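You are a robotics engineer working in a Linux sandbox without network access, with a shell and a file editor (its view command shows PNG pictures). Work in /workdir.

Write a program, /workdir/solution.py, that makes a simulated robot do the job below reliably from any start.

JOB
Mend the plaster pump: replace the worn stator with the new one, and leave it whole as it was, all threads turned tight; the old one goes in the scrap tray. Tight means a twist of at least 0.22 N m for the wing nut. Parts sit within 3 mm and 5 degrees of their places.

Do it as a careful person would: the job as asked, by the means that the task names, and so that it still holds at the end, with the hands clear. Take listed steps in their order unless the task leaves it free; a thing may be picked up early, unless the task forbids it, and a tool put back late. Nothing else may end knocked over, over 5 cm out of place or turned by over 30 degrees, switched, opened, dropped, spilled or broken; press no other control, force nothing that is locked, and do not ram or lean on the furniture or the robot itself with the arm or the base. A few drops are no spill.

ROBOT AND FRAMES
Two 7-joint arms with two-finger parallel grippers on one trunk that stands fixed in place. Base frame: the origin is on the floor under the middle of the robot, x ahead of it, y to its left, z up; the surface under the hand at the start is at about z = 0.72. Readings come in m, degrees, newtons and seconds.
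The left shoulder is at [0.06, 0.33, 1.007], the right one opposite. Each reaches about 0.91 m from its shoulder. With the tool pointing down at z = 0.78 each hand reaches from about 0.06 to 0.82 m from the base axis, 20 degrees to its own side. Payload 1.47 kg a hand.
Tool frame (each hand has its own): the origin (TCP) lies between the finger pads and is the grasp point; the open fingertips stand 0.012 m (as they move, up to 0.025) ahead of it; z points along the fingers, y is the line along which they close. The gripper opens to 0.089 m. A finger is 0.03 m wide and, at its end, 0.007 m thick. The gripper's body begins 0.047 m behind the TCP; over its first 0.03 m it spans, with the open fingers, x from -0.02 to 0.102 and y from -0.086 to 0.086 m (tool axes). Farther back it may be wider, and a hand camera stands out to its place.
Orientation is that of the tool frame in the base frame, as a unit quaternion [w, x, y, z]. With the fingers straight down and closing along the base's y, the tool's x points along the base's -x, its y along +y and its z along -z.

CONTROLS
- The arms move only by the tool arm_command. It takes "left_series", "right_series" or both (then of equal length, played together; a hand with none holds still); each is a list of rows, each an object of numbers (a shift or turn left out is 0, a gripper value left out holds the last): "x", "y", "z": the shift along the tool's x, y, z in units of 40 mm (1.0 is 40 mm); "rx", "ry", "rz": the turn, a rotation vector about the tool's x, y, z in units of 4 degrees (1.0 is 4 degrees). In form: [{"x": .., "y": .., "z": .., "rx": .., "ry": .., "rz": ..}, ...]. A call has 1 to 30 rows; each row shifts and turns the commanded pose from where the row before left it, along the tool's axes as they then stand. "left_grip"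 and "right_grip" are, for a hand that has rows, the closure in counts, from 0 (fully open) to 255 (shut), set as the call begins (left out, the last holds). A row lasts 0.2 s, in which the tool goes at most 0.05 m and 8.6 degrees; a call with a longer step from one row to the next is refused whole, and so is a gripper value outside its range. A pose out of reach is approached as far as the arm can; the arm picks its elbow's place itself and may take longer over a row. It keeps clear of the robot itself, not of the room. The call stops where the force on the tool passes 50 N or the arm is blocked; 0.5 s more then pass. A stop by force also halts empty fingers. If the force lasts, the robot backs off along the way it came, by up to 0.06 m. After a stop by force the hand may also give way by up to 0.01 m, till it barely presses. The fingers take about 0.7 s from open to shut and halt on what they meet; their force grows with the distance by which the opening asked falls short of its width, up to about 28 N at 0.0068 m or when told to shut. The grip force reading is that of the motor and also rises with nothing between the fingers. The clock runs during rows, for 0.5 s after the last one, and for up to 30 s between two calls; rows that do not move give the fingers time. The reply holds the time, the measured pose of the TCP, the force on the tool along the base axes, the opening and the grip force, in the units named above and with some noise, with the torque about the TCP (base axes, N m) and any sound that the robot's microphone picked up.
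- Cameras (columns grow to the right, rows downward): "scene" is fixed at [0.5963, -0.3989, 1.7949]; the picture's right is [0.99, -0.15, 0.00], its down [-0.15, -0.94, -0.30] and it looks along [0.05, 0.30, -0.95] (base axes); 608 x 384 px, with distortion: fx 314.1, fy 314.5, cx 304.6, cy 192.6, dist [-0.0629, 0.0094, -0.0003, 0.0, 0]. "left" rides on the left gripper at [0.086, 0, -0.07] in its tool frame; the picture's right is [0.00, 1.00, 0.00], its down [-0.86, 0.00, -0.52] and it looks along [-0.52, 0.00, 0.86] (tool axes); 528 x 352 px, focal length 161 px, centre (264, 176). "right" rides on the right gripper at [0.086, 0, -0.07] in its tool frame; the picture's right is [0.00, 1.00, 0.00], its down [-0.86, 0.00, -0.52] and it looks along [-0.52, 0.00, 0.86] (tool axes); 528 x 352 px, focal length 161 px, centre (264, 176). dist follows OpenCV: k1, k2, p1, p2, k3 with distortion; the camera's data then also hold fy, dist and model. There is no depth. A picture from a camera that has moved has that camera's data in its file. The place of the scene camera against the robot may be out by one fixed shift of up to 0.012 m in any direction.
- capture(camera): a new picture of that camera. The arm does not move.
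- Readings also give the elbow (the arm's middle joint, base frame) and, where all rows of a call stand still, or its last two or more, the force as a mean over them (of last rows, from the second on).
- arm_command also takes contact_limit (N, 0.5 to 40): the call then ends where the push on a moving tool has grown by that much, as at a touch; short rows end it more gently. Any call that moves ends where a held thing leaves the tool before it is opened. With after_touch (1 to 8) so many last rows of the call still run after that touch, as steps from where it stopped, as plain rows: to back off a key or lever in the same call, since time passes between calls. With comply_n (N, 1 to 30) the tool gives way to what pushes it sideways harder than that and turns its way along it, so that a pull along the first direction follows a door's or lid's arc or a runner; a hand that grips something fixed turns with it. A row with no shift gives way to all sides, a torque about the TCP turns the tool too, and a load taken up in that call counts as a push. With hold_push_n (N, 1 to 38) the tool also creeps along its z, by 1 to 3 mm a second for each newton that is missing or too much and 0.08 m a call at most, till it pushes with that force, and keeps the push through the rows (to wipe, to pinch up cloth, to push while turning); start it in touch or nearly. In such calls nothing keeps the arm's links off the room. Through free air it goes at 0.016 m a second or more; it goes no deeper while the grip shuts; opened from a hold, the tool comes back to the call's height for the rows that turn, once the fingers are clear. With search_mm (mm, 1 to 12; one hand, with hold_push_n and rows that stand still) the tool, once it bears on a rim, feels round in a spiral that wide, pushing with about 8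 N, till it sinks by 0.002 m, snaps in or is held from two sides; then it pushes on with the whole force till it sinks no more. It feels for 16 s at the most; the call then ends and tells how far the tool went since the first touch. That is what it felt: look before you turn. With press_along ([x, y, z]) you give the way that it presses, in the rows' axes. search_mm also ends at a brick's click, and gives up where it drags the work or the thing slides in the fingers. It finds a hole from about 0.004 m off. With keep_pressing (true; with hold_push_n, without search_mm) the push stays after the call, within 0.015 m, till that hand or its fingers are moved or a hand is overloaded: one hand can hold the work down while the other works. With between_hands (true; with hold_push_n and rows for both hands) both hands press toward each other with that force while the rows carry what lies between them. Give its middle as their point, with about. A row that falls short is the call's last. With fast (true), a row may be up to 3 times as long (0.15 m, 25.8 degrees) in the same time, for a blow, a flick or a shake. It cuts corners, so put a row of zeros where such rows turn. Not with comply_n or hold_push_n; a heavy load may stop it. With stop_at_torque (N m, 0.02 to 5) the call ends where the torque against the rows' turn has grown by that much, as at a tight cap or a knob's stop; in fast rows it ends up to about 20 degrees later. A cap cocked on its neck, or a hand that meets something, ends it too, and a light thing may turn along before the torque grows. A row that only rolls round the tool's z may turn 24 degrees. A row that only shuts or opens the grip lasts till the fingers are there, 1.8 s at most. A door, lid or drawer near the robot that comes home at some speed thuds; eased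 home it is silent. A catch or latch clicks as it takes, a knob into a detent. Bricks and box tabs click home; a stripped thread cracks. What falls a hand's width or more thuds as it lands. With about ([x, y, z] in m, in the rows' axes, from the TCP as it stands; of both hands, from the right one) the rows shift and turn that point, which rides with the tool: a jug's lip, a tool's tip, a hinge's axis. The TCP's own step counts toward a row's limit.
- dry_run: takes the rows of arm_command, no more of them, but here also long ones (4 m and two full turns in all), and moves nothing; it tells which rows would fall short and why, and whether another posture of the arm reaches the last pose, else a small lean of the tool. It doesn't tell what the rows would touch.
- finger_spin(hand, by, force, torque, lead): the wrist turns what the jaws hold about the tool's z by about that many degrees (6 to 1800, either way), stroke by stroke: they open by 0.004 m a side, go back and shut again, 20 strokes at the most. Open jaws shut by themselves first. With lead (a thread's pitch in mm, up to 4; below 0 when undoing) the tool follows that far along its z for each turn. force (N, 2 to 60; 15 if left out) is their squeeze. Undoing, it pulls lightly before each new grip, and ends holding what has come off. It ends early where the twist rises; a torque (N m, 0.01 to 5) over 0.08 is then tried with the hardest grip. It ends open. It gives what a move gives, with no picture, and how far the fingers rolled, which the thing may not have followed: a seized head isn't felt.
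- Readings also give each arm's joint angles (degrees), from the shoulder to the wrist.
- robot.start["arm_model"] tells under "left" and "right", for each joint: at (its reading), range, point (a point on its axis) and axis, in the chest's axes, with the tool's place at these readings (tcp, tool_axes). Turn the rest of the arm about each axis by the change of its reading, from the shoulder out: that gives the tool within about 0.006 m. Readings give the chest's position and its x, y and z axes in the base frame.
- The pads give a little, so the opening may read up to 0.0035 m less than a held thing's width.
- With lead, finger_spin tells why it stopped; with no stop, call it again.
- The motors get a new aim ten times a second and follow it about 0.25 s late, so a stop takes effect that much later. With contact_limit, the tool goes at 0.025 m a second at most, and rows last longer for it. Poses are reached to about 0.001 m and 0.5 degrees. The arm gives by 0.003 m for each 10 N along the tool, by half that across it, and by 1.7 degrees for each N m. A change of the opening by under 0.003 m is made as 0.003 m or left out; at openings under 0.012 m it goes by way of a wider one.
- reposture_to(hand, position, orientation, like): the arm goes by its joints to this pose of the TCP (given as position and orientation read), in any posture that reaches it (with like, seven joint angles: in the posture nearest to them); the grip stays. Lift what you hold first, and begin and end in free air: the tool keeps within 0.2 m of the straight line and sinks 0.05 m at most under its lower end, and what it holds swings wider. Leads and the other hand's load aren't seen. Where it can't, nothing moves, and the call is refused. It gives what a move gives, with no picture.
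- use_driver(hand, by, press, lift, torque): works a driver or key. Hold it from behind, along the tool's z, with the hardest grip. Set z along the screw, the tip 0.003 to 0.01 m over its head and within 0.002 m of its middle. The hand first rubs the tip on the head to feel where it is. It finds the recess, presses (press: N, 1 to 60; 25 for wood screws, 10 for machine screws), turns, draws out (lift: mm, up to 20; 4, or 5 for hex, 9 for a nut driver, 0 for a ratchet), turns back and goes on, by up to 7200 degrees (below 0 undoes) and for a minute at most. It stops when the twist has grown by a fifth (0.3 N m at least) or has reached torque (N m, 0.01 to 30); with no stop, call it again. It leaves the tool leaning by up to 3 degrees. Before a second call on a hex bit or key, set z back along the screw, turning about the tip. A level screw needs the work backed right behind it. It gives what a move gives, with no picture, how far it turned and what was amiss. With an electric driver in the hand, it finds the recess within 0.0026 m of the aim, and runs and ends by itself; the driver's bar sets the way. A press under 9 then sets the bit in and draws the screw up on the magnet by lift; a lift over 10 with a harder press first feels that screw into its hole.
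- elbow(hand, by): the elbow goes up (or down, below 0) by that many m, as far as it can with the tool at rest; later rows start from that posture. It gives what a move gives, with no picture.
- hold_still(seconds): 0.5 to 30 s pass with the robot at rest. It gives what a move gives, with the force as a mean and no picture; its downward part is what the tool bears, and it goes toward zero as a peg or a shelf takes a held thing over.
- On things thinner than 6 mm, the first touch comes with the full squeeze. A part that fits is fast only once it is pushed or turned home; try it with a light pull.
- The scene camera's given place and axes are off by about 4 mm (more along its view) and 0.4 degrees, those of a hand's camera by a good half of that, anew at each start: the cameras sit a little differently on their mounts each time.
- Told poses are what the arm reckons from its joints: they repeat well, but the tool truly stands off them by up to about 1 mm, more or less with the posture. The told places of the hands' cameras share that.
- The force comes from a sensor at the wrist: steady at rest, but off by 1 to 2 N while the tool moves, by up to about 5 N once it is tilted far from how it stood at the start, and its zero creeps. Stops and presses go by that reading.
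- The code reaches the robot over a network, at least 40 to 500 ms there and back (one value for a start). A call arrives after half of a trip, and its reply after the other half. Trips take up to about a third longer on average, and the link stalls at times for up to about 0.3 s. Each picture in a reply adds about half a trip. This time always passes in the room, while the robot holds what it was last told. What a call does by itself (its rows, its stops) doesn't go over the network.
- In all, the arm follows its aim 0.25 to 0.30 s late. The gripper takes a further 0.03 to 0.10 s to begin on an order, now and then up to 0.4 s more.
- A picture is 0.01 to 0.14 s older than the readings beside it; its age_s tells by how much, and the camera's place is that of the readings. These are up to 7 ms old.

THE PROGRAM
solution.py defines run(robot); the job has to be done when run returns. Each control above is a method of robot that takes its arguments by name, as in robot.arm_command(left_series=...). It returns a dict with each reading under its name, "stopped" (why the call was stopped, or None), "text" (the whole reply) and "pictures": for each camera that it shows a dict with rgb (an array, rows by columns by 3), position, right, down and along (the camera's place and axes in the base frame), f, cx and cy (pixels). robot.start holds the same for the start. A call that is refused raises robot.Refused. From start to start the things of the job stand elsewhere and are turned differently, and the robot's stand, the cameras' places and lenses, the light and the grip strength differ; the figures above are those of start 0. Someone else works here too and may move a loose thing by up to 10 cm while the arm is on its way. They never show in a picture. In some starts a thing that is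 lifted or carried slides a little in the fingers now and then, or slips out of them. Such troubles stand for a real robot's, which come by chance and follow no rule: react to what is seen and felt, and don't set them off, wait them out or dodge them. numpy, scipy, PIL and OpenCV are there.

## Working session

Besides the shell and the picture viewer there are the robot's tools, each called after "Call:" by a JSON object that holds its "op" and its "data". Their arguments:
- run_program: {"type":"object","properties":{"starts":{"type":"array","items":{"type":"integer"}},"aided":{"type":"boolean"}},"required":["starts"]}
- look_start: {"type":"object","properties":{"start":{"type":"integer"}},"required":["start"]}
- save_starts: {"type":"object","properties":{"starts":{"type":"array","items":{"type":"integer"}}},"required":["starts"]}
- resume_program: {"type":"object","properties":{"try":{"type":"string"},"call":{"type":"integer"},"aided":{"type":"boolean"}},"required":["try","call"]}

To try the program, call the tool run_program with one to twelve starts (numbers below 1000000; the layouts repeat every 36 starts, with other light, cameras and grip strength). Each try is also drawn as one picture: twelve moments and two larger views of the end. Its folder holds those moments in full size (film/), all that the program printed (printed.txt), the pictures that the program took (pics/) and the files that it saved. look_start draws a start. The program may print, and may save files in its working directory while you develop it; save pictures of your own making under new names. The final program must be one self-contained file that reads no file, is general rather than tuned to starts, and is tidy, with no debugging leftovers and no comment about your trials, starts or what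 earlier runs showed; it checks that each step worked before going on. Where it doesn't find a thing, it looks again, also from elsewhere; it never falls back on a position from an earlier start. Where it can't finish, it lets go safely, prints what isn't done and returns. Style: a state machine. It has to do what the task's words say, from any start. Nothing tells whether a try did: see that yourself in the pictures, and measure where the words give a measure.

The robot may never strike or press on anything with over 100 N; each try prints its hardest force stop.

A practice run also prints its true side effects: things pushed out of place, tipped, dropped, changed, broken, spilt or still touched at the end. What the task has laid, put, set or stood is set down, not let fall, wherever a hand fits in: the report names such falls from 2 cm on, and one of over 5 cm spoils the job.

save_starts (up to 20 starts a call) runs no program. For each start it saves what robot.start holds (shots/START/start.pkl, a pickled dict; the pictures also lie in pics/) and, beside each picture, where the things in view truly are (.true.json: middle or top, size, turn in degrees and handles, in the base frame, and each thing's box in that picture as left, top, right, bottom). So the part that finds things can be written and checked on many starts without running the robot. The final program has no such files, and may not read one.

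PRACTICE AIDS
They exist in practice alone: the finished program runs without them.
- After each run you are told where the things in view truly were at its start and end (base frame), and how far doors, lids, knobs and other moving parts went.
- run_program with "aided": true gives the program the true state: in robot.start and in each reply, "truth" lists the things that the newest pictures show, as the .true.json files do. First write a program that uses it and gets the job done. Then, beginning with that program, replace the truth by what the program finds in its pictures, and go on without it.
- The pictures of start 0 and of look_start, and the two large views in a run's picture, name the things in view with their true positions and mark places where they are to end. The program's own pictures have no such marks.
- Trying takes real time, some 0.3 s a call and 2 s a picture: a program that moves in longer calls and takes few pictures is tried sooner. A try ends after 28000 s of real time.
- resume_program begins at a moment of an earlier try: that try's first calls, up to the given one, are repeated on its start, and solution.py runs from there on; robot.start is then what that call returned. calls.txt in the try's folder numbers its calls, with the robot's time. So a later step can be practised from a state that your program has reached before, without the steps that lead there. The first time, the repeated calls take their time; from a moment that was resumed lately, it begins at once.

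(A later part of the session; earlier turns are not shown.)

```bash
cd /workdir; ls -la src dev; wc -l src/*; cat src/a_base.py src/b_view.py
```

```text
dev:
total 140
drwxr-xr-x 4 agent agent 4096 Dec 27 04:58 .
drwxr-xr-x 8 agent agent 4096 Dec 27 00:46 ..
drwxr-xr-x 2 agent agent 4096 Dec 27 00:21 __pycache__
-rw-r--r-- 1 agent agent  302 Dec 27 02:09 build.py
-rw-r--r-- 1 agent agent  233 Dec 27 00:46 cat.py
-rw-r--r-- 1 agent agent 1956 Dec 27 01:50 ev.py
-rw-r--r-- 1 agent agent 1912 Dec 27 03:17 fit_flange.py
-rwxr-xr-x 1 agent agent  311 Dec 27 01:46 lg.sh
-rw-r--r-- 1 agent agent 6475 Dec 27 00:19 lib.py
-rw-r--r-- 1 agent agent  733 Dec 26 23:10 mont.py
-rw-r--r-- 1 agent agent  213 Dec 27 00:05 pr.py
-rw-r--r-- 1 agent agent  909 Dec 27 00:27 rect.py
-rw-r--r-- 1 agent agent 1811 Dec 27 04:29 rl.py
drwxr-xr-x 2 agent agent 4096 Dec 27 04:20 src_v2
-rw-r--r-- 1 agent agent  135 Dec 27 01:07 sub.py
-rw-r--r-- 1 agent agent 1355 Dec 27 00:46 t_class.py
-rw-r--r-- 1 agent agent  554 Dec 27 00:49 t_coarse.py
-rw-r--r-- 1 agent agent  847 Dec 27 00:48 t_col.py
-rw-r--r-- 1 agent agent 1471 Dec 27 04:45 t_dbg.py
-rw-r--r-- 1 agent agent 1706 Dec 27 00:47 t_dims.py
-rw-r--r-- 1 agent agent 1383 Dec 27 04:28 t_ev.py
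-rw-r--r-- 1 agent agent 1570 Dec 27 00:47 t_fit.py
-rw-r--r-- 1 agent agent  736 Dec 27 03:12 t_held.py
-rw-r--r-- 1 agent agent  626 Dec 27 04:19 t_map.py
-rw-r--r-- 1 agent agent 1019 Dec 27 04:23 t_nut.py
-rw-r--r-- 1 agent agent 2547 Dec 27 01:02 t_parts.py
-rw-r--r-- 1 agent agent 2286 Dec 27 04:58 t_plan.py
-rw-r--r-- 1 agent agent 1592 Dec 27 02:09 t_room.py
-rw-r--r-- 1 agent agent 1809 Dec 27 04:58 t_search.py
-rw-r--r-- 1 agent agent 1362 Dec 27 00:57 t_st.py
-rw-r--r-- 1 agent agent  773 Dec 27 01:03 t_st2.py
-rw-r--r-- 1 agent agent  194 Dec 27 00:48 truth.py
-rw-r--r-- 1 agent agent 4732 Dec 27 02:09 wrap.py

src:
total 104
drwxr-xr-x 2 agent agent  4096 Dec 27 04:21 .
drwxr-xr-x 8 agent agent  4096 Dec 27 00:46 ..
-rw-r--r-- 1 agent agent  3474 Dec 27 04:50 a_base.py
-rw-r--r-- 1 agent agent  6660 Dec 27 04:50 b_view.py
-rw-r--r-- 1 agent agent 12471 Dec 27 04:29 c_shape.py
-rw-r--r-- 1 agent agent 13250 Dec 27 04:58 d_find.py
-rw-r--r-- 1 agent agent  7922 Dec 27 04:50 e_arm.py
-rw-r--r-- 1 agent agent  2984 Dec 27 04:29 f_room.py
-rw-r--r-- 1 agent agent  6787 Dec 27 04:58 g_parts.py
-rw-r--r-- 1 agent agent 16145 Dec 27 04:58 h_site.py
-rw-r--r-- 1 agent agent 12535 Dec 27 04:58 i_job.py
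  115 src/a_base.py
  128 src/b_view.py
  239 src/c_shape.py
  243 src/d_find.py
  173 src/e_arm.py
   53 src/f_room.py
  139 src/g_parts.py
  301 src/h_site.py
  293 src/i_job.py
 1684 total
"""Mend the plaster pump: swap the worn stator for the new one and close the pump again."""
import copy
import functools
import math
from collections import namedtuple

import cv2
import numpy as np
from scipy import ndimage
from scipy.spatial.transform import Rotation

# ---------------------------------------------------------------- sizes (m)

BENCH = 0.72                    # height of the bench top
ROD_X = 0.058                   # tie rods, from the pump's middle
ROD_TOP = BENCH + 0.149
STATOR_R, STATOR_H = 0.025, 0.100
STATOR_SEAT = BENCH + 0.026     # underside of a fitted stator
FLANGE_SEAT = BENCH + 0.122     # underside of the fitted flange's ring
PLATE_TOP, SPOUT_TOP = 0.014, 0.054     # above the flange's underside
PLATE_WIDTH = 0.0616
NUT_SEAT = FLANGE_SEAT + PLATE_TOP
WING_THICKNESS = 0.0044
PITCH = 0.00125                 # of the rods' thread
THREAD = 6 * 360                # degrees from a nut's seat to the end of the thread
TRAY_FLOOR = BENCH + 0.004

UP = np.array([0.0, 0.0, 1.0])


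# ---------------------------------------------------------------- geometry

def turn(axis, degrees):
    """Rotation matrix about a coordinate axis ('x', 'y' or 'z')."""
    return Rotation.from_euler(axis, degrees, degrees=True).as_matrix()


def from_rotvec(vector):
    return cv2.Rodrigues(np.asarray(vector, float))[0]


def levelling(direction):
    """The least turn that brings a direction to the vertical."""
    axis = np.cross(direction, UP) + (1e-9, 0, 0)
    return from_rotvec(axis / np.linalg.norm(axis) * math.acos(np.clip(direction[2], -1, 1)))


def wrap(degrees, period=360.0):
    return (degrees + period / 2) % period - period / 2


def bearing(vector):
    return math.degrees(math.atan2(vector[1], vector[0]))


def at_height(point, z):
    return np.array([point[0], point[1], z])


def apart(a, b):
    """Horizontal distance."""
    return math.hypot(a[0] - b[0], a[1] - b[1])


class Pose:
    """A place and an orientation."""

    def __init__(self, p, R=None):
        self.p = np.array(p, float)
        self.R = np.eye(3) if R is None else np.array(R, float)

    @classmethod
    def upright(cls, point, z, yaw=0.0):
        return cls(at_height(point, z), turn('z', yaw))

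    def __call__(self, points):
        return np.asarray(points) @ self.R.T + self.p

    def __mul__(self, other):
        return Pose(self(other.p), self.R @ other.R)

    def inverse(self):
        return Pose(-self.R.T @ self.p, self.R.T)

    def shifted(self, shift):
        return Pose(self.p + shift, self.R)

    def lifted(self, height):
        return self.shifted(UP * height)

    def turned(self, point, axis, degrees):
        """Turned about an axis through a point."""
        R = from_rotvec(np.asarray(axis) * math.radians(degrees))
        return Pose(R @ (self.p - point) + point, R @ self.R)

    @property
    def yaw(self):
        return bearing(self.R[:, 0])

    @property
    def lean(self):
        """Angle between its z and the vertical, either way up."""
        return math.degrees(math.acos(min(1.0, abs(self.R[2, 2]))))


def angle_between(a, b):
    """The turn, in degrees, from one pose to another."""
    return math.degrees(math.acos(np.clip((np.trace(a.R.T @ b.R) - 1) / 2, -1, 1)))


def tool_pose(point, heading, pitch=0.0):
    """Fingers down, the camera toward `heading`; with pitch the fingers swing that way too."""
    return Pose(point, turn('z', heading) @ turn('x', 180) @ turn('y', pitch))


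# ---------------------------------------------------------------- pictures

HAND_CAMERA = Pose([0.086, 0.0, -0.07], np.array([[0, 1, 0], [-0.857, 0, -0.516], [-0.516, 0, 0.857]]).T)


def fingertip(opening):
    """How far the fingertips stand ahead of the TCP."""
    return float(np.interp(opening, [0.03, 0.05, 0.062, 0.089], [0.0246, 0.0226, 0.0204, 0.012]))


class View:
    """A picture with its camera, its colour classes and its edges."""

    def __init__(self, picture, opening=None, mount=None):
        self.rgb = np.asarray(picture['rgb'], np.float32)
        self.size = np.array(self.rgb.shape[1::-1])
        self.focal = np.array([picture['f'], picture.get('fy') or picture['f']], float)
        self.centre = np.array([picture['cx'], picture['cy']], float) - 0.5
        self.dist = picture.get('dist')
        self.told = Pose(picture['position'], np.array([picture[k] for k in ('right', 'down', 'along')], float).T)
        self.remount(np.zeros(6) if mount is None else mount)
        self.usable = np.ones(self.rgb.shape[:2], np.uint8)
        if opening is not None:
            self._mask_gripper(opening)
        self._classify()
        self._tensors = {}

    def remount(self, mount):
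        """Correct the told camera place by a shift and a turn in the camera's own axes."""
        self.camera = self.told * Pose(mount[:3], from_rotvec(mount[3:]))

    def _pixels(self, local):
        depth = np.maximum(local[..., 2:], 1e-3)
        xy = local[..., :2] / depth
        if self.dist is not None:
            k1, k2, p1, p2, k3 = self.dist[:5]
            x, y = xy[..., 0], xy[..., 1]
            r2 = np.minimum(x * x + y * y, 3.0)
            radial = 1 + r2 * (k1 + r2 * (k2 + r2 * k3))
            xy = np.stack([x * radial + 2 * p1 * x * y + p2 * (r2 + 2 * x * x),
                           y * radial + 2 * p2 * x * y + p1 * (r2 + 2 * y * y)], -1)
        return xy * self.focal + self.centre

    def project(self, points):
        return self._pixels((np.asarray(points) - self.camera.p) @ self.camera.R)

    def on_plane(self, pixels, z):
        """Where the rays through these pixels meet the level plane at height z."""
        pixels = np.asarray(pixels, float).reshape(-1, 2)
        xy = (pixels - self.centre) / self.focal
        if self.dist is not None:
            xy = cv2.undistortPoints(xy[:, None], np.eye(3), np.asarray(self.dist, float))[:, 0]
        rays = np.c_[xy, np.ones(len(xy))] @ self.camera.R.T
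        return self.camera.p + rays * ((z - self.camera.p[2]) / np.minimum(rays[:, 2:], -1e-3))

    def read(self, image, pixels):
        """The image's values at the nearest pixels."""
        index = np.clip(np.rint(pixels), 0, self.size - 1).astype(np.intp)
        return image[index[..., 1], index[..., 0]]

    def sees(self, pixels):
        inside = np.all((pixels >= 2) & (pixels <= self.size - 3), axis=-1)
        return inside & (self.read(self.usable, pixels) > 0)

    def _mask_gripper(self, opening):
        half, tip = opening / 2, fingertip(opening) + 0.005
        for side in (-1, 1):
            corners = [(x, side * y, z) for x in (-0.02, 0.021)
                       for y, z in ((half - 0.004, tip), (half + 0.012, tip), (half - 0.004, -0.045),
                                    (half + 0.05, -0.025), (half + 0.06, -0.045))]
            outline = self._pixels(HAND_CAMERA.inverse()(corners)).astype(np.int32)
            cv2.fillConvexPoly(self.usable, cv2.convexHull(outline), 0)
        self.usable[int(self.centre[1] + 0.66 * self.focal[1]):] = 0

    def mask(self, prisms, margin=3):
        """A copy of the view that is blind where these prisms stand."""
        hidden = np.zeros_like(self.usable)
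        for prism in prisms:
            pixels = np.clip(self.project(prism.corners), -2000, 2000)
            cv2.fillConvexPoly(hidden, cv2.convexHull(np.rint(pixels).astype(np.int32)), 1)
        view = copy.copy(self)
        view.usable = self.usable & (1 - cv2.dilate(hidden, np.ones((2 * margin + 1,) * 2, np.uint8)))
        return view

    def _classify(self):
        """Colour classes, judged against the wood of the bench so that a colour cast drops out."""
        logs = np.log(cv2.GaussianBlur(self.rgb, (0, 0), 0.7) + 6)
        features = np.dstack([logs[..., 0] - logs[..., 1], logs[..., 1] - logs[..., 2], logs[..., 1]])
        grid = np.stack(np.meshgrid(np.arange(0.3, 1.0, 0.01), np.arange(-0.7, 0.7, 0.01), BENCH), -1)
        pixels = self.project(grid.reshape(-1, 3))
        found = self.read(features, pixels[self.sees(pixels)])
        found = found[(abs(found[:, 0] - 0.21) < 0.19) & (abs(found[:, 1] - 0.38) < 0.2) & (found[:, 2] > 4.3)]
        wood = np.median(found, axis=0) if len(found) > 30 else np.array([0.19, 0.34, 5.1])
        redder, yellower, lighter = np.moveaxis(features - wood, -1, 0)
        warmer = redder + yellower
        self.wood = (warmer > -0.17) & (abs(redder) < 0.13) & (yellower < 0.17) & (lighter > -1.6)
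        self.grey = warmer < -0.22
        self.slate = (warmer < -0.4) & (lighter < -0.15)
        self.black = (warmer < -0.1) & (lighter < -0.45) | (warmer < 0.25) & (lighter < -0.85) | (lighter < -1.7)
        self.dull = self.grey | self.black
        self.orange = (redder > 0.2) & (yellower > 0.12)
        self.red = (redder > 0.3) & (yellower < 0.1)
        self.warm = (abs(redder - 0.02) < 0.17) & (yellower > 0.0) & ((lighter < -0.2) | (yellower > 0.1))
        self.glint = (lighter > 0.15) & (warmer > -0.6)

    def speck(self):
        """Small things: what differs from most of what lies within a few centimetres of it."""
        window = 2 * int(np.clip(0.025 * self.focal[0] / (self.camera.p[2] - BENCH), 3, 40)) + 1
        around = cv2.medianBlur(self.rgb.astype(np.uint8), window)
        change = np.log((cv2.GaussianBlur(self.rgb, (0, 0), 0.5) + 12) / (around + 12.0))
        return np.maximum(abs(change).max(-1), 1.5 * np.ptp(change, axis=-1)) > 0.2

    @property
    def brass(self):
        return self.speck & (self.warm | self.glint)

    def tensor(self, blur):
        """Structure tensor (xx, xy, yy) of the colours' relative change per pixel."""
        if blur not in self._tensors:
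            logs = np.log(cv2.GaussianBlur(self.rgb, (0, 0), 0.6) + 12)
            dx, dy = cv2.Sobel(logs, -1, 1, 0) / 8, cv2.Sobel(logs, -1, 0, 1) / 8
            tensor = np.dstack([(dx * dx).sum(-1), (dx * dy).sum(-1), (dy * dy).sum(-1)])
            tensor /= (tensor[..., 0] + tensor[..., 2] + 0.09 ** 2)[..., None]
            self._tensors[blur] = cv2.GaussianBlur(tensor, (0, 0), blur)
        return self._tensors[blur]
```

```bash
cd /workdir; cat src/c_shape.py
```

```text
# ---------------------------------------------------------------- shapes

def circle(radius, x=0.0, corners=20):
    angles = np.arange(corners) * 2 * np.pi / corners
    return np.c_[x + radius * np.cos(angles), radius * np.sin(angles)]


def rectangle(length, width):
    return np.array([(1, 1), (-1, 1), (-1, -1), (1, -1)]) * (length / 2, width / 2)


class Prism:
    """A convex outline drawn out from `low` to `high`; `faint` ones hide things but show no edges."""

    def __init__(self, outline, low, high, pose=None, faint=False):
        pose = pose or Pose((0, 0, 0))
        self.outline, self.low, self.high, self.pose, self.faint = outline, low, high, pose, faint
        count = len(outline)
        bottom, top = (pose(np.c_[outline, np.full(count, z)]) for z in (low, high))
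        along = np.roll(bottom, -1, 0) - bottom
        up = pose.R[:, 2]
        sides = np.cross(along, up)
        sides /= np.linalg.norm(sides, axis=1, keepdims=True)
        self.corners = np.r_[bottom, top]
        self.top = self.corners[:, 2].max()
        self.normals = np.r_[sides, [up, -up]]
        self.offsets = np.r_[(sides * bottom).sum(1), up @ top[0], -up @ bottom[0]]
        rounded = count > 8
        self.lines = []     # (from, to, the two faces' normals, shows only as an outline)
        for i in range(count):
            j = (i + 1) % count
            self.lines += [(top[i], top[j], up, sides[i], False), (bottom[i], bottom[j], -up, sides[i], False),
                           (bottom[j], top[j], sides[i], sides[j], rounded)]

    def placed(self, pose):
        return Prism(self.outline, self.low, self.high, pose * self.pose, self.faint)

    @property
    def is_ledge(self):
        """Whether something could come to rest on top of it."""
        return self.pose.lean < 1 and np.ptp(self.outline, axis=0).min() > 0.031

    def covers(self, points):
        """Which of these level places (x, y) lie on its top."""
        return self.distance(np.insert(points, 2, self.top, axis=-1)) < 0.004

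    def blocks(self, points, eye):
        """Which of the lines from these points to the eye run through the prism."""
        start = points @ self.normals.T - self.offsets + 0.0002
        rate = (eye - points) @ self.normals.T
        with np.errstate(divide='ignore', invalid='ignore'):
            cut = -start / rate
        enter = np.where(rate < 0, cut, 0).max(1)
        leave = np.where(rate >= 0, cut, 1).min(1)
        return enter < leave

    def distance(self, points):
        """Roughly how far points lie outside (below 0: inside)."""
        return (points @ self.normals.T - self.offsets).max(-1)


class Shape:
    """Prisms, and rings (radius, x, z, facing) drawn on their level faces, as sampled edges."""

    def __init__(self, prisms, rings=(), spacing=0.003):
        self.prisms, self.rings = prisms, list(rings)
        lines = [line for prism in prisms if not prism.faint for line in prism.lines]
        for radius, x, z, facing in rings:
            ring = np.c_[circle(radius, x), np.full(20, z)]
            lines += [(a, b, UP * facing, UP * facing, False) for a, b in zip(ring, np.roll(ring, -1, 0))]
        samples = []
        for a, b, first, second, outline_only in lines:
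            length = np.linalg.norm(b - a)
            count = max(1, round(length / spacing))
            samples += [np.r_[a + (b - a) * (k + 0.5) / count, (b - a) / length, first, second, outline_only]
                        for k in range(count)]
        samples = np.array(samples)
        self.points, self.tangents, self.first, self.second = np.split(samples[:, :12], 4, axis=1)
        self.outline_only = samples[:, 12] > 0
        self.corners = np.concatenate([prism.corners for prism in prisms])
        self.middle = (self.corners.max(0) + self.corners.min(0)) / 2
        self.body = np.concatenate([points[::max(1, len(points) // 60)] for points in (self.corners, self.points)])

    def placed(self, pose):
        return [prism.placed(pose) for prism in self.prisms]

    def resting(self, rotation):
        """Its pose, so turned, on the plane z = 0 with its middle over the origin."""
        return Pose(-at_height(rotation @ self.middle, (self.corners @ rotation[2]).min()), rotation)

    def lowest(self, pose):
        return pose(self.corners)[:, 2].min()

    def edges(self, pose, view, hiders=()):
        """The edge samples that the view should show: their indices, pixels and image normals."""
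        eye = pose.inverse()(view.camera.p)
        sight = eye - self.points
        first, second = (sight * self.first).sum(1) > 0, (sight * self.second).sum(1) > 0
        index = np.flatnonzero((first ^ second) | (first & second & ~self.outline_only))
        for prism in self.prisms:
            index = index[~prism.blocks(self.points[index], eye)]
        for prism in hiders:
            index = index[~prism.blocks(pose(self.points[index]), view.camera.p)]
        pixels = view.project(pose(self.points[index]))
        along = view.project(pose(self.points[index] + 0.001 * self.tangents[index])) - pixels
        length = np.linalg.norm(along, axis=1, keepdims=True)
        keep = view.sees(pixels) & (length[:, 0] > 0.35 * np.median(length) if len(index) else False)
        return index[keep], pixels[keep], (along[keep] / length[keep])[:, ::-1] * (1, -1)


WING = np.array([(0.005, 0.003), (0.011, 0.003), (0.0195, 0.012), (0.0195, 0.019), (0.0165, 0.023),
                 (0.012, 0.0215), (0.005, 0.012)])
NUT = Shape([Prism(circle(0.0084), 0, 0.013)]
            + [Prism(WING, -WING_THICKNESS / 2, WING_THICKNESS / 2, Pose((0, 0, 0), turn('z', yaw) @ turn('x', 90)))
               for yaw in (0, 180)],
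            rings=[(0.004, 0, 0.013, 1), (0.004, 0, 0, -1)], spacing=0.0015)
FLANGE = Shape([Prism(rectangle(0.146, PLATE_WIDTH), 0.0045, PLATE_TOP),
                Prism(circle(0.020), PLATE_TOP, PLATE_TOP + 0.003, faint=True),
                Prism(circle(0.015), PLATE_TOP, SPOUT_TOP - 0.016, faint=True),
                Prism(circle(0.016), SPOUT_TOP - 0.016, SPOUT_TOP),
                Prism(circle(0.029), 0, 0.0045, faint=True)],
               rings=[(0.0103, 0, SPOUT_TOP, 1), (0.027, 0, 0, -1)]
               + [(0.0052, x, z, facing) for x in (-ROD_X, ROD_X) for z, facing in ((PLATE_TOP, 1), (0.0045, -1))])
STATOR = Shape([Prism(circle(STATOR_R, corners=24), 0, STATOR_H)],
               rings=[(radius, 0, z, facing) for radius in (0.0218, 0.0118) for z, facing in ((STATOR_H, 1), (0, -1))])
TRAY = Shape([Prism(rectangle(0.004, 0.16) + (x, 0), 0, 0.035) for x in (-0.073, 0.073)]
             + [Prism(rectangle(0.15, 0.004) + (0, y), 0, 0.035) for y in (-0.078, 0.078)]
             + [Prism(rectangle(0.15, 0.16), 0, TRAY_FLOOR - BENCH, faint=True)])
FRAME = Shape([Prism(rectangle(0.19, 0.11), 0, 0.008),
               Prism(rectangle(0.14, 0.05), 0.008, 0.026, faint=True),
               Prism(circle(0.011), 0.026, 0.115, faint=True)]
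              + [Prism(circle(0.004, x, 10), 0.026, ROD_TOP - BENCH, faint=True) for x in (-ROD_X, ROD_X)])
PUMP = Shape(FRAME.prisms + FLANGE.placed(Pose(UP * (FLANGE_SEAT - BENCH)))
             + [Prism(circle(STATOR_R), 0.026, 0.122, faint=True)]
             + [Prism(rectangle(0.041, 0.017), 0, 0.023, Pose((x, 0, NUT_SEAT - BENCH)), faint=True)
                for x in (-ROD_X, ROD_X)],
             rings=[(0.0103, 0, FLANGE_SEAT - BENCH + SPOUT_TOP, 1)])


# ---------------------------------------------------------------- fitting shapes to pictures

LEVEL = (0, 1, 5)               # a pose's freedoms: shifts along and turns about x, y, z
FREE = (0, 1, 2, 3, 4, 5)


def edge_response(view, pixels, normals, blur):
    """From -1 to 1: how well the picture's edges at these pixels run across the normals."""
    xx, xy, yy = np.moveaxis(view.read(view.tensor(blur), pixels), -1, 0)
    nx, ny = normals[..., 0], normals[..., 1]
    return ((xx - yy) * (nx * nx - ny * ny) + 4 * xy * nx * ny) * view.sees(pixels)


def sweep(shape, poses, views, reach, step, hiders=(), blur=1.5, axes=np.eye(3)):
    """Slide each pose about along the first two axes; returns each one's best (score, pose), best first."""
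    line = np.arange(-round(reach / step), round(reach / step) + 1) * step
    shifts = np.array([(x, y, 0.0) for x in line for y in line]) @ axes.T
    results = []
    for pose in poses:
        total, count = np.zeros(len(shifts)), 1
        for view in views:
            index, _, normals = shape.edges(pose, view, hiders)
            thin = slice(None, None, max(1, len(index) // 90))
            points = pose(shape.points[index[thin]])
            total += edge_response(view, view.project(points + shifts[:, None]), normals[thin], blur).sum(1)
            count += len(points)
        best = int(np.argmax(total))
        results.append((total[best] / max(count, 40), pose.shifted(shifts[best])))
    return sorted(results, key=lambda result: -result[0])


def find_edges(view, pixels, normals, reach):
    """Offsets along the normals to the nearest strong edges, and their contrasts."""
    steps = np.arange(-reach - 1, reach + 1.01, 0.25)
    tangents = normals[:, ::-1] * (1, -1)
    profile = 0
    for aside in (-0.7, 0.0, 0.7):
        spots = (pixels + aside * tangents)[:, None] + steps[:, None] * normals[:, None]
        profile = profile + cv2.remap(view.rgb, spots.astype(np.float32), None, cv2.INTER_LINEAR) / 3
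    slope = np.linalg.norm(ndimage.gaussian_filter1d(profile, 2.0, axis=1, order=1), axis=-1) * 4
    slope /= profile.mean((1, 2))[:, None] + 15
    inner = slope[:, 1:-1]
    peak = (inner >= slope[:, :-2]) & (inner > slope[:, 2:]) & (abs(steps[1:-1]) <= reach)
    merit = np.where(peak, np.minimum(inner, 0.5) * np.exp(-0.5 * (steps[1:-1] / reach) ** 2), 0)
    rows, best = np.arange(len(pixels)), merit.argmax(1) + 1
    before, at, after = (slope[rows, best + k] for k in (-1, 0, 1))
    fine = np.clip(0.5 * (before - after) / np.minimum(before - 2 * at + after, -1e-9), -1, 1)
    return steps[best] + 0.25 * fine, np.where(merit.max(1) > 0, at, 0)


def nudged(pose, change, axes):
    return Pose(pose.p + axes @ change[:3], from_rotvec(axes @ change[3:]) @ pose.R)


def refine(shape, pose, views, freedoms=LEVEL, hiders=(), mount=None, reaches=(3, 2.5, 2, 1.5), axes=np.eye(3)):
    """Pull the shape's edges onto the pictures' edges; returns the pose and the share that lie on one.

    With `mount` (changed in place) the hand camera's seat on the gripper is fitted along with it."""
    count = len(freedoms) + (0 if mount is None else 6)
    matched = 0.0
    for reach in reaches:
        normal, gradient = np.eye(count) * 1e3, np.zeros(count)
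        normal[:len(freedoms), :len(freedoms)] *= np.diag([30 if k < 3 else 0.03 for k in freedoms])
        hits = []
        for view in views:
            index, pixels, normals = shape.edges(pose, view, hiders)
            if len(index) < 5:
                continue
            offsets, contrast = find_edges(view, pixels, normals, reach)
            slack = max(1.0, 0.0009 * view.focal[0] / np.linalg.norm(view.camera.p - pose.p))
            hits.append((contrast > 0.06) & (abs(offsets) < slack))
            weights = np.minimum(contrast / 0.2, 1) ** 2 / (1 + (offsets / (0.35 * reach)) ** 2)
            points = shape.points[index]
            moved = [view.project(nudged(pose, 1e-5 * np.eye(6)[k], axes)(points)) for k in freedoms]
            if mount is not None:
                for change in 1e-5 * np.eye(6):
                    view.remount(mount + change)
                    moved.append(view.project(pose(points)))
                view.remount(mount)
            jacobian = ((np.array(moved) - pixels) * normals).sum(-1).T / 1e-5
            normal += jacobian.T @ (jacobian * weights[:, None])
            gradient += jacobian.T @ (weights * offsets)
        if not hits:
            return pose, 0.0
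        if mount is not None:
            prior = 4.0 / np.array([0.003] * 3 + [0.005] * 3) ** 2
            normal[-6:, -6:] += np.diag(prior)
            gradient[-6:] -= prior * mount
        step = np.linalg.solve(normal, gradient)
        change = np.zeros(6)
        change[list(freedoms)] = step[:len(freedoms)]
        pose = nudged(pose, change, axes)
        if mount is not None:
            mount += step[-6:]
            for view in views:
                view.remount(mount)
        matched = float(np.concatenate(hits).mean())
    return pose, matched
```

```bash
cd /workdir; cat src/d_find.py
```

```text
# ---------------------------------------------------------------- finding things

class Grid:
    """A square of level cells about a point, for laying pictures over each other."""

    def __init__(self, centre, reach, cell=0.004):
        self.cell = cell
        line = np.arange(-round(reach / cell), round(reach / cell) + 1) * cell
        self.xy = np.stack(np.meshgrid(centre[0] + line, centre[1] + line, indexing='ij'), -1)

    def layers(self, views, colour, z):
        """For each view, which cells at height z show this colour class, and which it sees at all."""
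        points = np.dstack([self.xy, np.full(self.xy.shape[:2], z)])
        pixels = [view.project(points) for view in views]
        seen = np.array([view.sees(p) for view, p in zip(views, pixels)])
        return np.array([view.read(getattr(view, colour), p) for view, p in zip(views, pixels)]) & seen, seen

    def share(self, views, colour, z):
        shows, seen = self.layers(views, colour, z)
        return (shows.sum(0) / (seen.sum(0) + 0.2)).astype(np.float32)

    def mean(self, image, outline, hole=None, yaw=0.0):
        """The image's mean within an outline (less a hole) set down on each cell."""
        half = int(np.linalg.norm(outline, axis=1).max() / self.cell) + 1
        kernel = np.zeros((2 * half + 1,) * 2, np.float32)
        for polygon, value in ((outline, 1), (hole, 0)):
            if polygon is not None:
                cells = polygon @ turn('z', yaw)[:2, :2].T / self.cell + half
                cv2.fillConvexPoly(kernel, np.rint(cells[:, ::-1]).astype(np.int32), value)
        return cv2.filter2D(image, -1, kernel / kernel.sum(), borderType=cv2.BORDER_CONSTANT)

    def peaks(self, score, count, floor, spacing):
        """Up to `count` (score, cell index) of the best places that lie apart."""
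        score, found = score.copy(), []
        while len(found) < count and score.max() > floor:
            index = np.unravel_index(score.argmax(), score.shape)
            found.append((float(score[index]), index))
            score[np.linalg.norm(self.xy - self.xy[index], axis=-1) < spacing] = -np.inf
        return found

    def index(self, points):
        cells = np.rint((np.asarray(points)[..., :2] - self.xy[0, 0]) / self.cell).astype(int)
        cells = np.clip(cells, 0, len(self.xy) - 1)
        return cells[..., 0], cells[..., 1]


def pump_candidates(views):
    """Rough poses of the pump, likeliest first: a grey plate over a slate one, with bench all round."""
    grid = Grid((0.6, 0.0), 0.75, 0.006)
    base, plate = rectangle(0.19, 0.11), rectangle(0.146, PLATE_WIDTH)
    low = grid.share(views, 'grey', BENCH + 0.008) + grid.share(views, 'slate', BENCH + 0.008)
    high = grid.share(views, 'grey', NUT_SEAT)
    bare = grid.layers(views, 'wood', BENCH)[0].any(0).astype(np.float32)
    yaws = np.arange(-90, 90, 7.5)
    scores = np.array([(grid.mean(low, base, yaw=yaw) + grid.mean(high, plate, yaw=yaw))
                       * grid.mean(bare, rectangle(0.25, 0.17), base, yaw) ** 2 for yaw in yaws])
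    scores *= abs(grid.xy[..., 0] - 0.6) < 0.35
    return [Pose.upright(grid.xy[index], BENCH, yaws[scores[:, index[0], index[1]].argmax()])
            for _, index in grid.peaks(scores.max(0), 3, 0.4, 0.1)]


def fit_pump(views, guess, mount):
    """The pump's pose from hand pictures at several headings, or None; fits the camera's seat too."""
    poses = [Pose.upright(guess.p, BENCH, guess.yaw + change) for change in range(-24, 25, 3)]
    pose = sweep(PUMP, poses, views, 0.036, 0.004, blur=2.0)[0][1]
    pose, matched = refine(PUMP, pose, views, mount=mount, reaches=(7, 6, 5, 4, 3, 2.5, 2, 1.5, 1.5))
    return pose if matched > 0.7 else None


def find_tray(views, near, reach):
    """The red tray's pose, or None; part of it may be out of sight."""
    grid = Grid(near, reach + 0.12)
    red, seen = grid.layers(views, 'red', BENCH + 0.025)
    votes = ((2.0 * red - seen).sum(0) / (seen.sum(0) + 0.2)).astype(np.float32)
    outline, yaws = rectangle(0.15, 0.16), np.arange(0, 180, 6)
    inside = np.array([grid.mean(votes, outline, yaw=yaw) for yaw in yaws])
    scores = inside - 0.7 * np.array([grid.mean(votes, outline * 1.3, outline, yaw) for yaw in yaws])
    scores[inside < 0.3] = 0
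    for _, index in grid.peaks(scores.max(0), 1, 0.5, 0.1):
        rough = Pose.upright(grid.xy[index], BENCH, yaws[scores[:, index[0], index[1]].argmax()])
        return refine(TRAY, rough, views, reaches=(5, 4, 3, 2))[0]
    return None



def patches(colour, outline, heights, normal=None):
    """Points on a face (or, without a normal, on a round wall) that should show this colour."""
    points = np.array([(x, y, z) for x, y in outline for z in heights])
    normals = points * (1, 1, 0) if normal is None else np.tile(normal, (len(points), 1))
    return colour, points, normals / np.linalg.norm(normals, axis=1, keepdims=True)


def towering(prisms, level):
    return [prism for prism in prisms if prism.top > level + 0.012]


def tilts(axis, *angles, period=360):
    """Ways to lie: each a turn from upright, and the yaw after which it looks the same again."""
    return [(turn(axis, angle), period) for angle in angles]


class Kind:
    """What a loose part looks like, the ways it rests on a level, and ways it may lean on other things."""

    SWEEP = 0.04, 0.004, 2.5        # reach, step and blur of the first, rough fit
    TRIES = 2                       # rough fits that are followed up

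    def __init__(self, shape, colours, girth, paint, least, rests, leans=()):
        self.shape, self.colours, self.girth, self.paint, self.least = shape, colours, girth, paint, least
        self.rests, self.leans = list(rests), list(leans)

    def painted(self, pose, views, hiders):
        """The smallest share, over its colours, of the visible patches that show that colour."""
        shares = [1.0]
        for colour, points, normals in self.paint:
            hits = []
            for view in views:
                eye = pose.inverse()(view.camera.p)
                sight = eye - points
                facing = (sight * normals).sum(1) / np.linalg.norm(sight, axis=1)
                keep = (facing > 0.35) & (normals @ pose.R[2] > -0.2) & view.sees(view.project(pose(points)))
                for prism in self.shape.prisms:
                    keep &= ~prism.blocks(points, eye)
                for prism in hiders:
                    keep &= ~prism.blocks(pose(points), view.camera.p)
                hits += list(view.read(getattr(view, colour), view.project(pose(points[keep]))))
            if len(hits) > 3:
                shares.append(np.mean(hits))
        return min(shares)

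    def settle(self, poses, views, reach, hiders, freedoms=LEVEL, axes=np.eye(3), blur=1.5):
        """The best (quality, pose) near these poses, or None if none is good enough."""
        step = min(0.0016 * blur, self.girth / 6)
        fits = []
        for _, pose in sweep(self.shape, poses, views, reach, step, hiders, blur, axes)[:3]:
            pose, matched = refine(self.shape, pose, views, freedoms, hiders, axes=axes,
                                   reaches=np.arange(2 * blur, 1.4, -0.5))
            score = sweep(self.shape, [pose], views, 0, step, hiders, blur=0.7)[0][0]
            painted = self.painted(pose, views, hiders) if matched > 0.6 and score > self.least else 0
            if painted > 0.6:
                fits.append((matched ** 2 * score * painted, pose))
        return max(fits, key=lambda fit: fit[0], default=None)

    def confirm(self, views, expected, hiders=()):
        """The part's exact pose if it lies about as expected, else None."""
        poses = [expected.turned(expected(self.shape.middle), UP, yaw) for yaw in (0, -8, 8)]
        fit = self.settle(poses, views, 0.012, hiders)
        return fit and fit[1]

    def held(self, view, tool, expected):
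        """The part's pose between the fingers, where it can slide and swing but not much else."""
        axes = tool.R[:, [2, 0, 1]]
        poses = [expected.turned(tool.p, axes[:, 2], swing) for swing in range(-30, 31, 5)]
        fit = self.settle(poses, [view], 0.024, (), (0, 1, 2, 5), axes, 2.5)
        return fit and fit[1]

    def spots(self, views, earlier, grid, level, hiders, odds=1.0):
        """(Evidence, place) where the part's colours show on a level, and did not in the earlier views."""
        def shows(views):
            views = [view.mask(towering(hiders, level), 1) for view in views]
            return sum(weight * grid.share(views, colour, height) for colour, weight in self.colours.items())

        height = level + min(self.shape.middle[2], 0.025)
        fresh = np.maximum(shows(views) - shows(earlier), 0) if earlier else shows(views)
        evidence = (0.4 * grid.mean(fresh, circle(self.girth)) + grid.mean(fresh, circle(2 * self.girth))
                    - 0.8 * grid.mean(fresh, circle(4.5 * self.girth), circle(3 * self.girth))) * odds
        return [(weight, at_height(grid.xy[index], level))
                for weight, index in grid.peaks(evidence, 6, 0.04, 2 * self.girth)]

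    def grid(self, centre, reach):
        return Grid(centre, reach, min(0.004, self.girth / 4))

    def fits(self, views, spot, ways, hiders):
        """(Quality, pose) for each of the ways of lying that fits the pictures at a spot and leaves other things room."""
        fits, (reach, step, blur) = [], self.SWEEP
        for rotation, period in ways:
            poses = [Pose.upright(spot, spot[2], yaw) * self.shape.resting(rotation) for yaw in range(0, period, 12)]
            rough = []
            for _, pose in sweep(self.shape, poses, views, reach, step, hiders, blur):
                if len(rough) < self.TRIES and all(angle_between(pose, other) > 20 for other in rough):
                    rough.append(pose)
            fits += [self.settle([pose], views, 0, hiders, FREE, blur=blur) for pose in rough]
            fits.append(self.settle([pose.turned(pose(self.shape.middle), UP, yaw) for pose in rough
                                     for yaw in (-6, -3, 0, 3, 6)], views, 3 * step, hiders, FREE))
        return [fit for fit in fits if fit and self.shape.lowest(fit[1]) > BENCH - 0.005
                and all(prism.distance(fit[1](self.shape.corners)).min() > -0.004 for prism in hiders)]

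    def bedded(self, pose, degrees):
        """The pose, put exactly into the nearest of the part's rests if that is within so many degrees."""
        up = max((pose.R @ up for up in self.ups(pose)), key=lambda up: up[2])
        if up[2] < math.cos(math.radians(degrees)):
            return pose
        R = levelling(up) @ pose.R
        level = self.shape.lowest(pose)
        return Pose(at_height(pose(self.shape.middle), level if level > BENCH + 0.003 else BENCH)) * self.shape.resting(R)

    def ups(self, pose):
        """The part's directions that are up in its rests; it looks the same after half a turn about its z."""
        return [rotation[2] * (sign, sign, 1) for rotation, _ in self.rests for sign in (1, -1)]


class SmallKind(Kind):
    """A part too small and shiny to be told by patches of paint."""

    SWEEP = 0.012, 0.0015, 1.5
    TRIES = 4

    def painted(self, pose, views, hiders):
        """By how much its colours show more within its outline than round about."""
        prisms, contrasts = self.shape.placed(pose), []
        for view in views:
            shows = sum(weight * getattr(view, colour) for colour, weight in self.colours.items())
            view = view.mask(towering(hiders, pose.p[2]), 1)
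            clear = [view.mask(prisms, margin).usable > 0 for margin in (0, 2, 8)]
            inside, around = (view.usable > 0) & ~clear[0], clear[1] & ~clear[2]
            if inside.sum() > 20 and around.sum() > 40:
                contrasts.append(shows[inside].mean() - 1.5 * shows[around].mean())
        return 2 * sum(contrasts) / (len(contrasts) + 0.3)


class RoundKind(Kind):
    """A part that stands on either end and lies on any side."""

    def ups(self, pose):
        side = pose.R[2] * (1, 1, 0) + (1e-9, 0, 0)
        return [UP, -UP, side / np.linalg.norm(side)]


STATOR_WAYS = tilts('y', 0, period=1) + tilts('y', 90, period=180), tilts('y', 20, 40, 58, 74)
STATOR_ENDS = [patches('dull', circle(0.016, corners=8), [STATOR_H], UP),
               patches('dull', circle(0.016, corners=8), [0], -UP)]
NEW_STATOR = RoundKind(STATOR, {'orange': 1.0, 'black': 0.4}, 0.022,
                       STATOR_ENDS + [patches('orange', circle(STATOR_R, corners=12), (0.02, 0.05, 0.08))],
                       0.5, *STATOR_WAYS)
WORN_STATOR = RoundKind(STATOR, {'dull': 1.0}, 0.022, STATOR_ENDS, 0.4, *STATOR_WAYS)
OUTLET_FLANGE = Kind(FLANGE, {'grey': 1.0}, 0.028,
                     [patches('grey', np.r_[rectangle(0.13, 0.045), rectangle(0.07, 0.045)], [PLATE_TOP], UP)], 0.38,
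                     tilts('x', 0, 180, period=180) + tilts('x', 111), tilts('x', 20, 130) + tilts('y', 15, 35, 150))
WING_NUT = SmallKind(NUT, {'brass': 1.0, 'speck': 0.3}, 0.009, [], 0.18,
                     tilts('x', 0, 180, period=180) + tilts('x', 90),
                     tilts('x', 45, 125) + [(turn('x', 90) @ turn('z', roll), 360) for roll in (-16, 16)])
```

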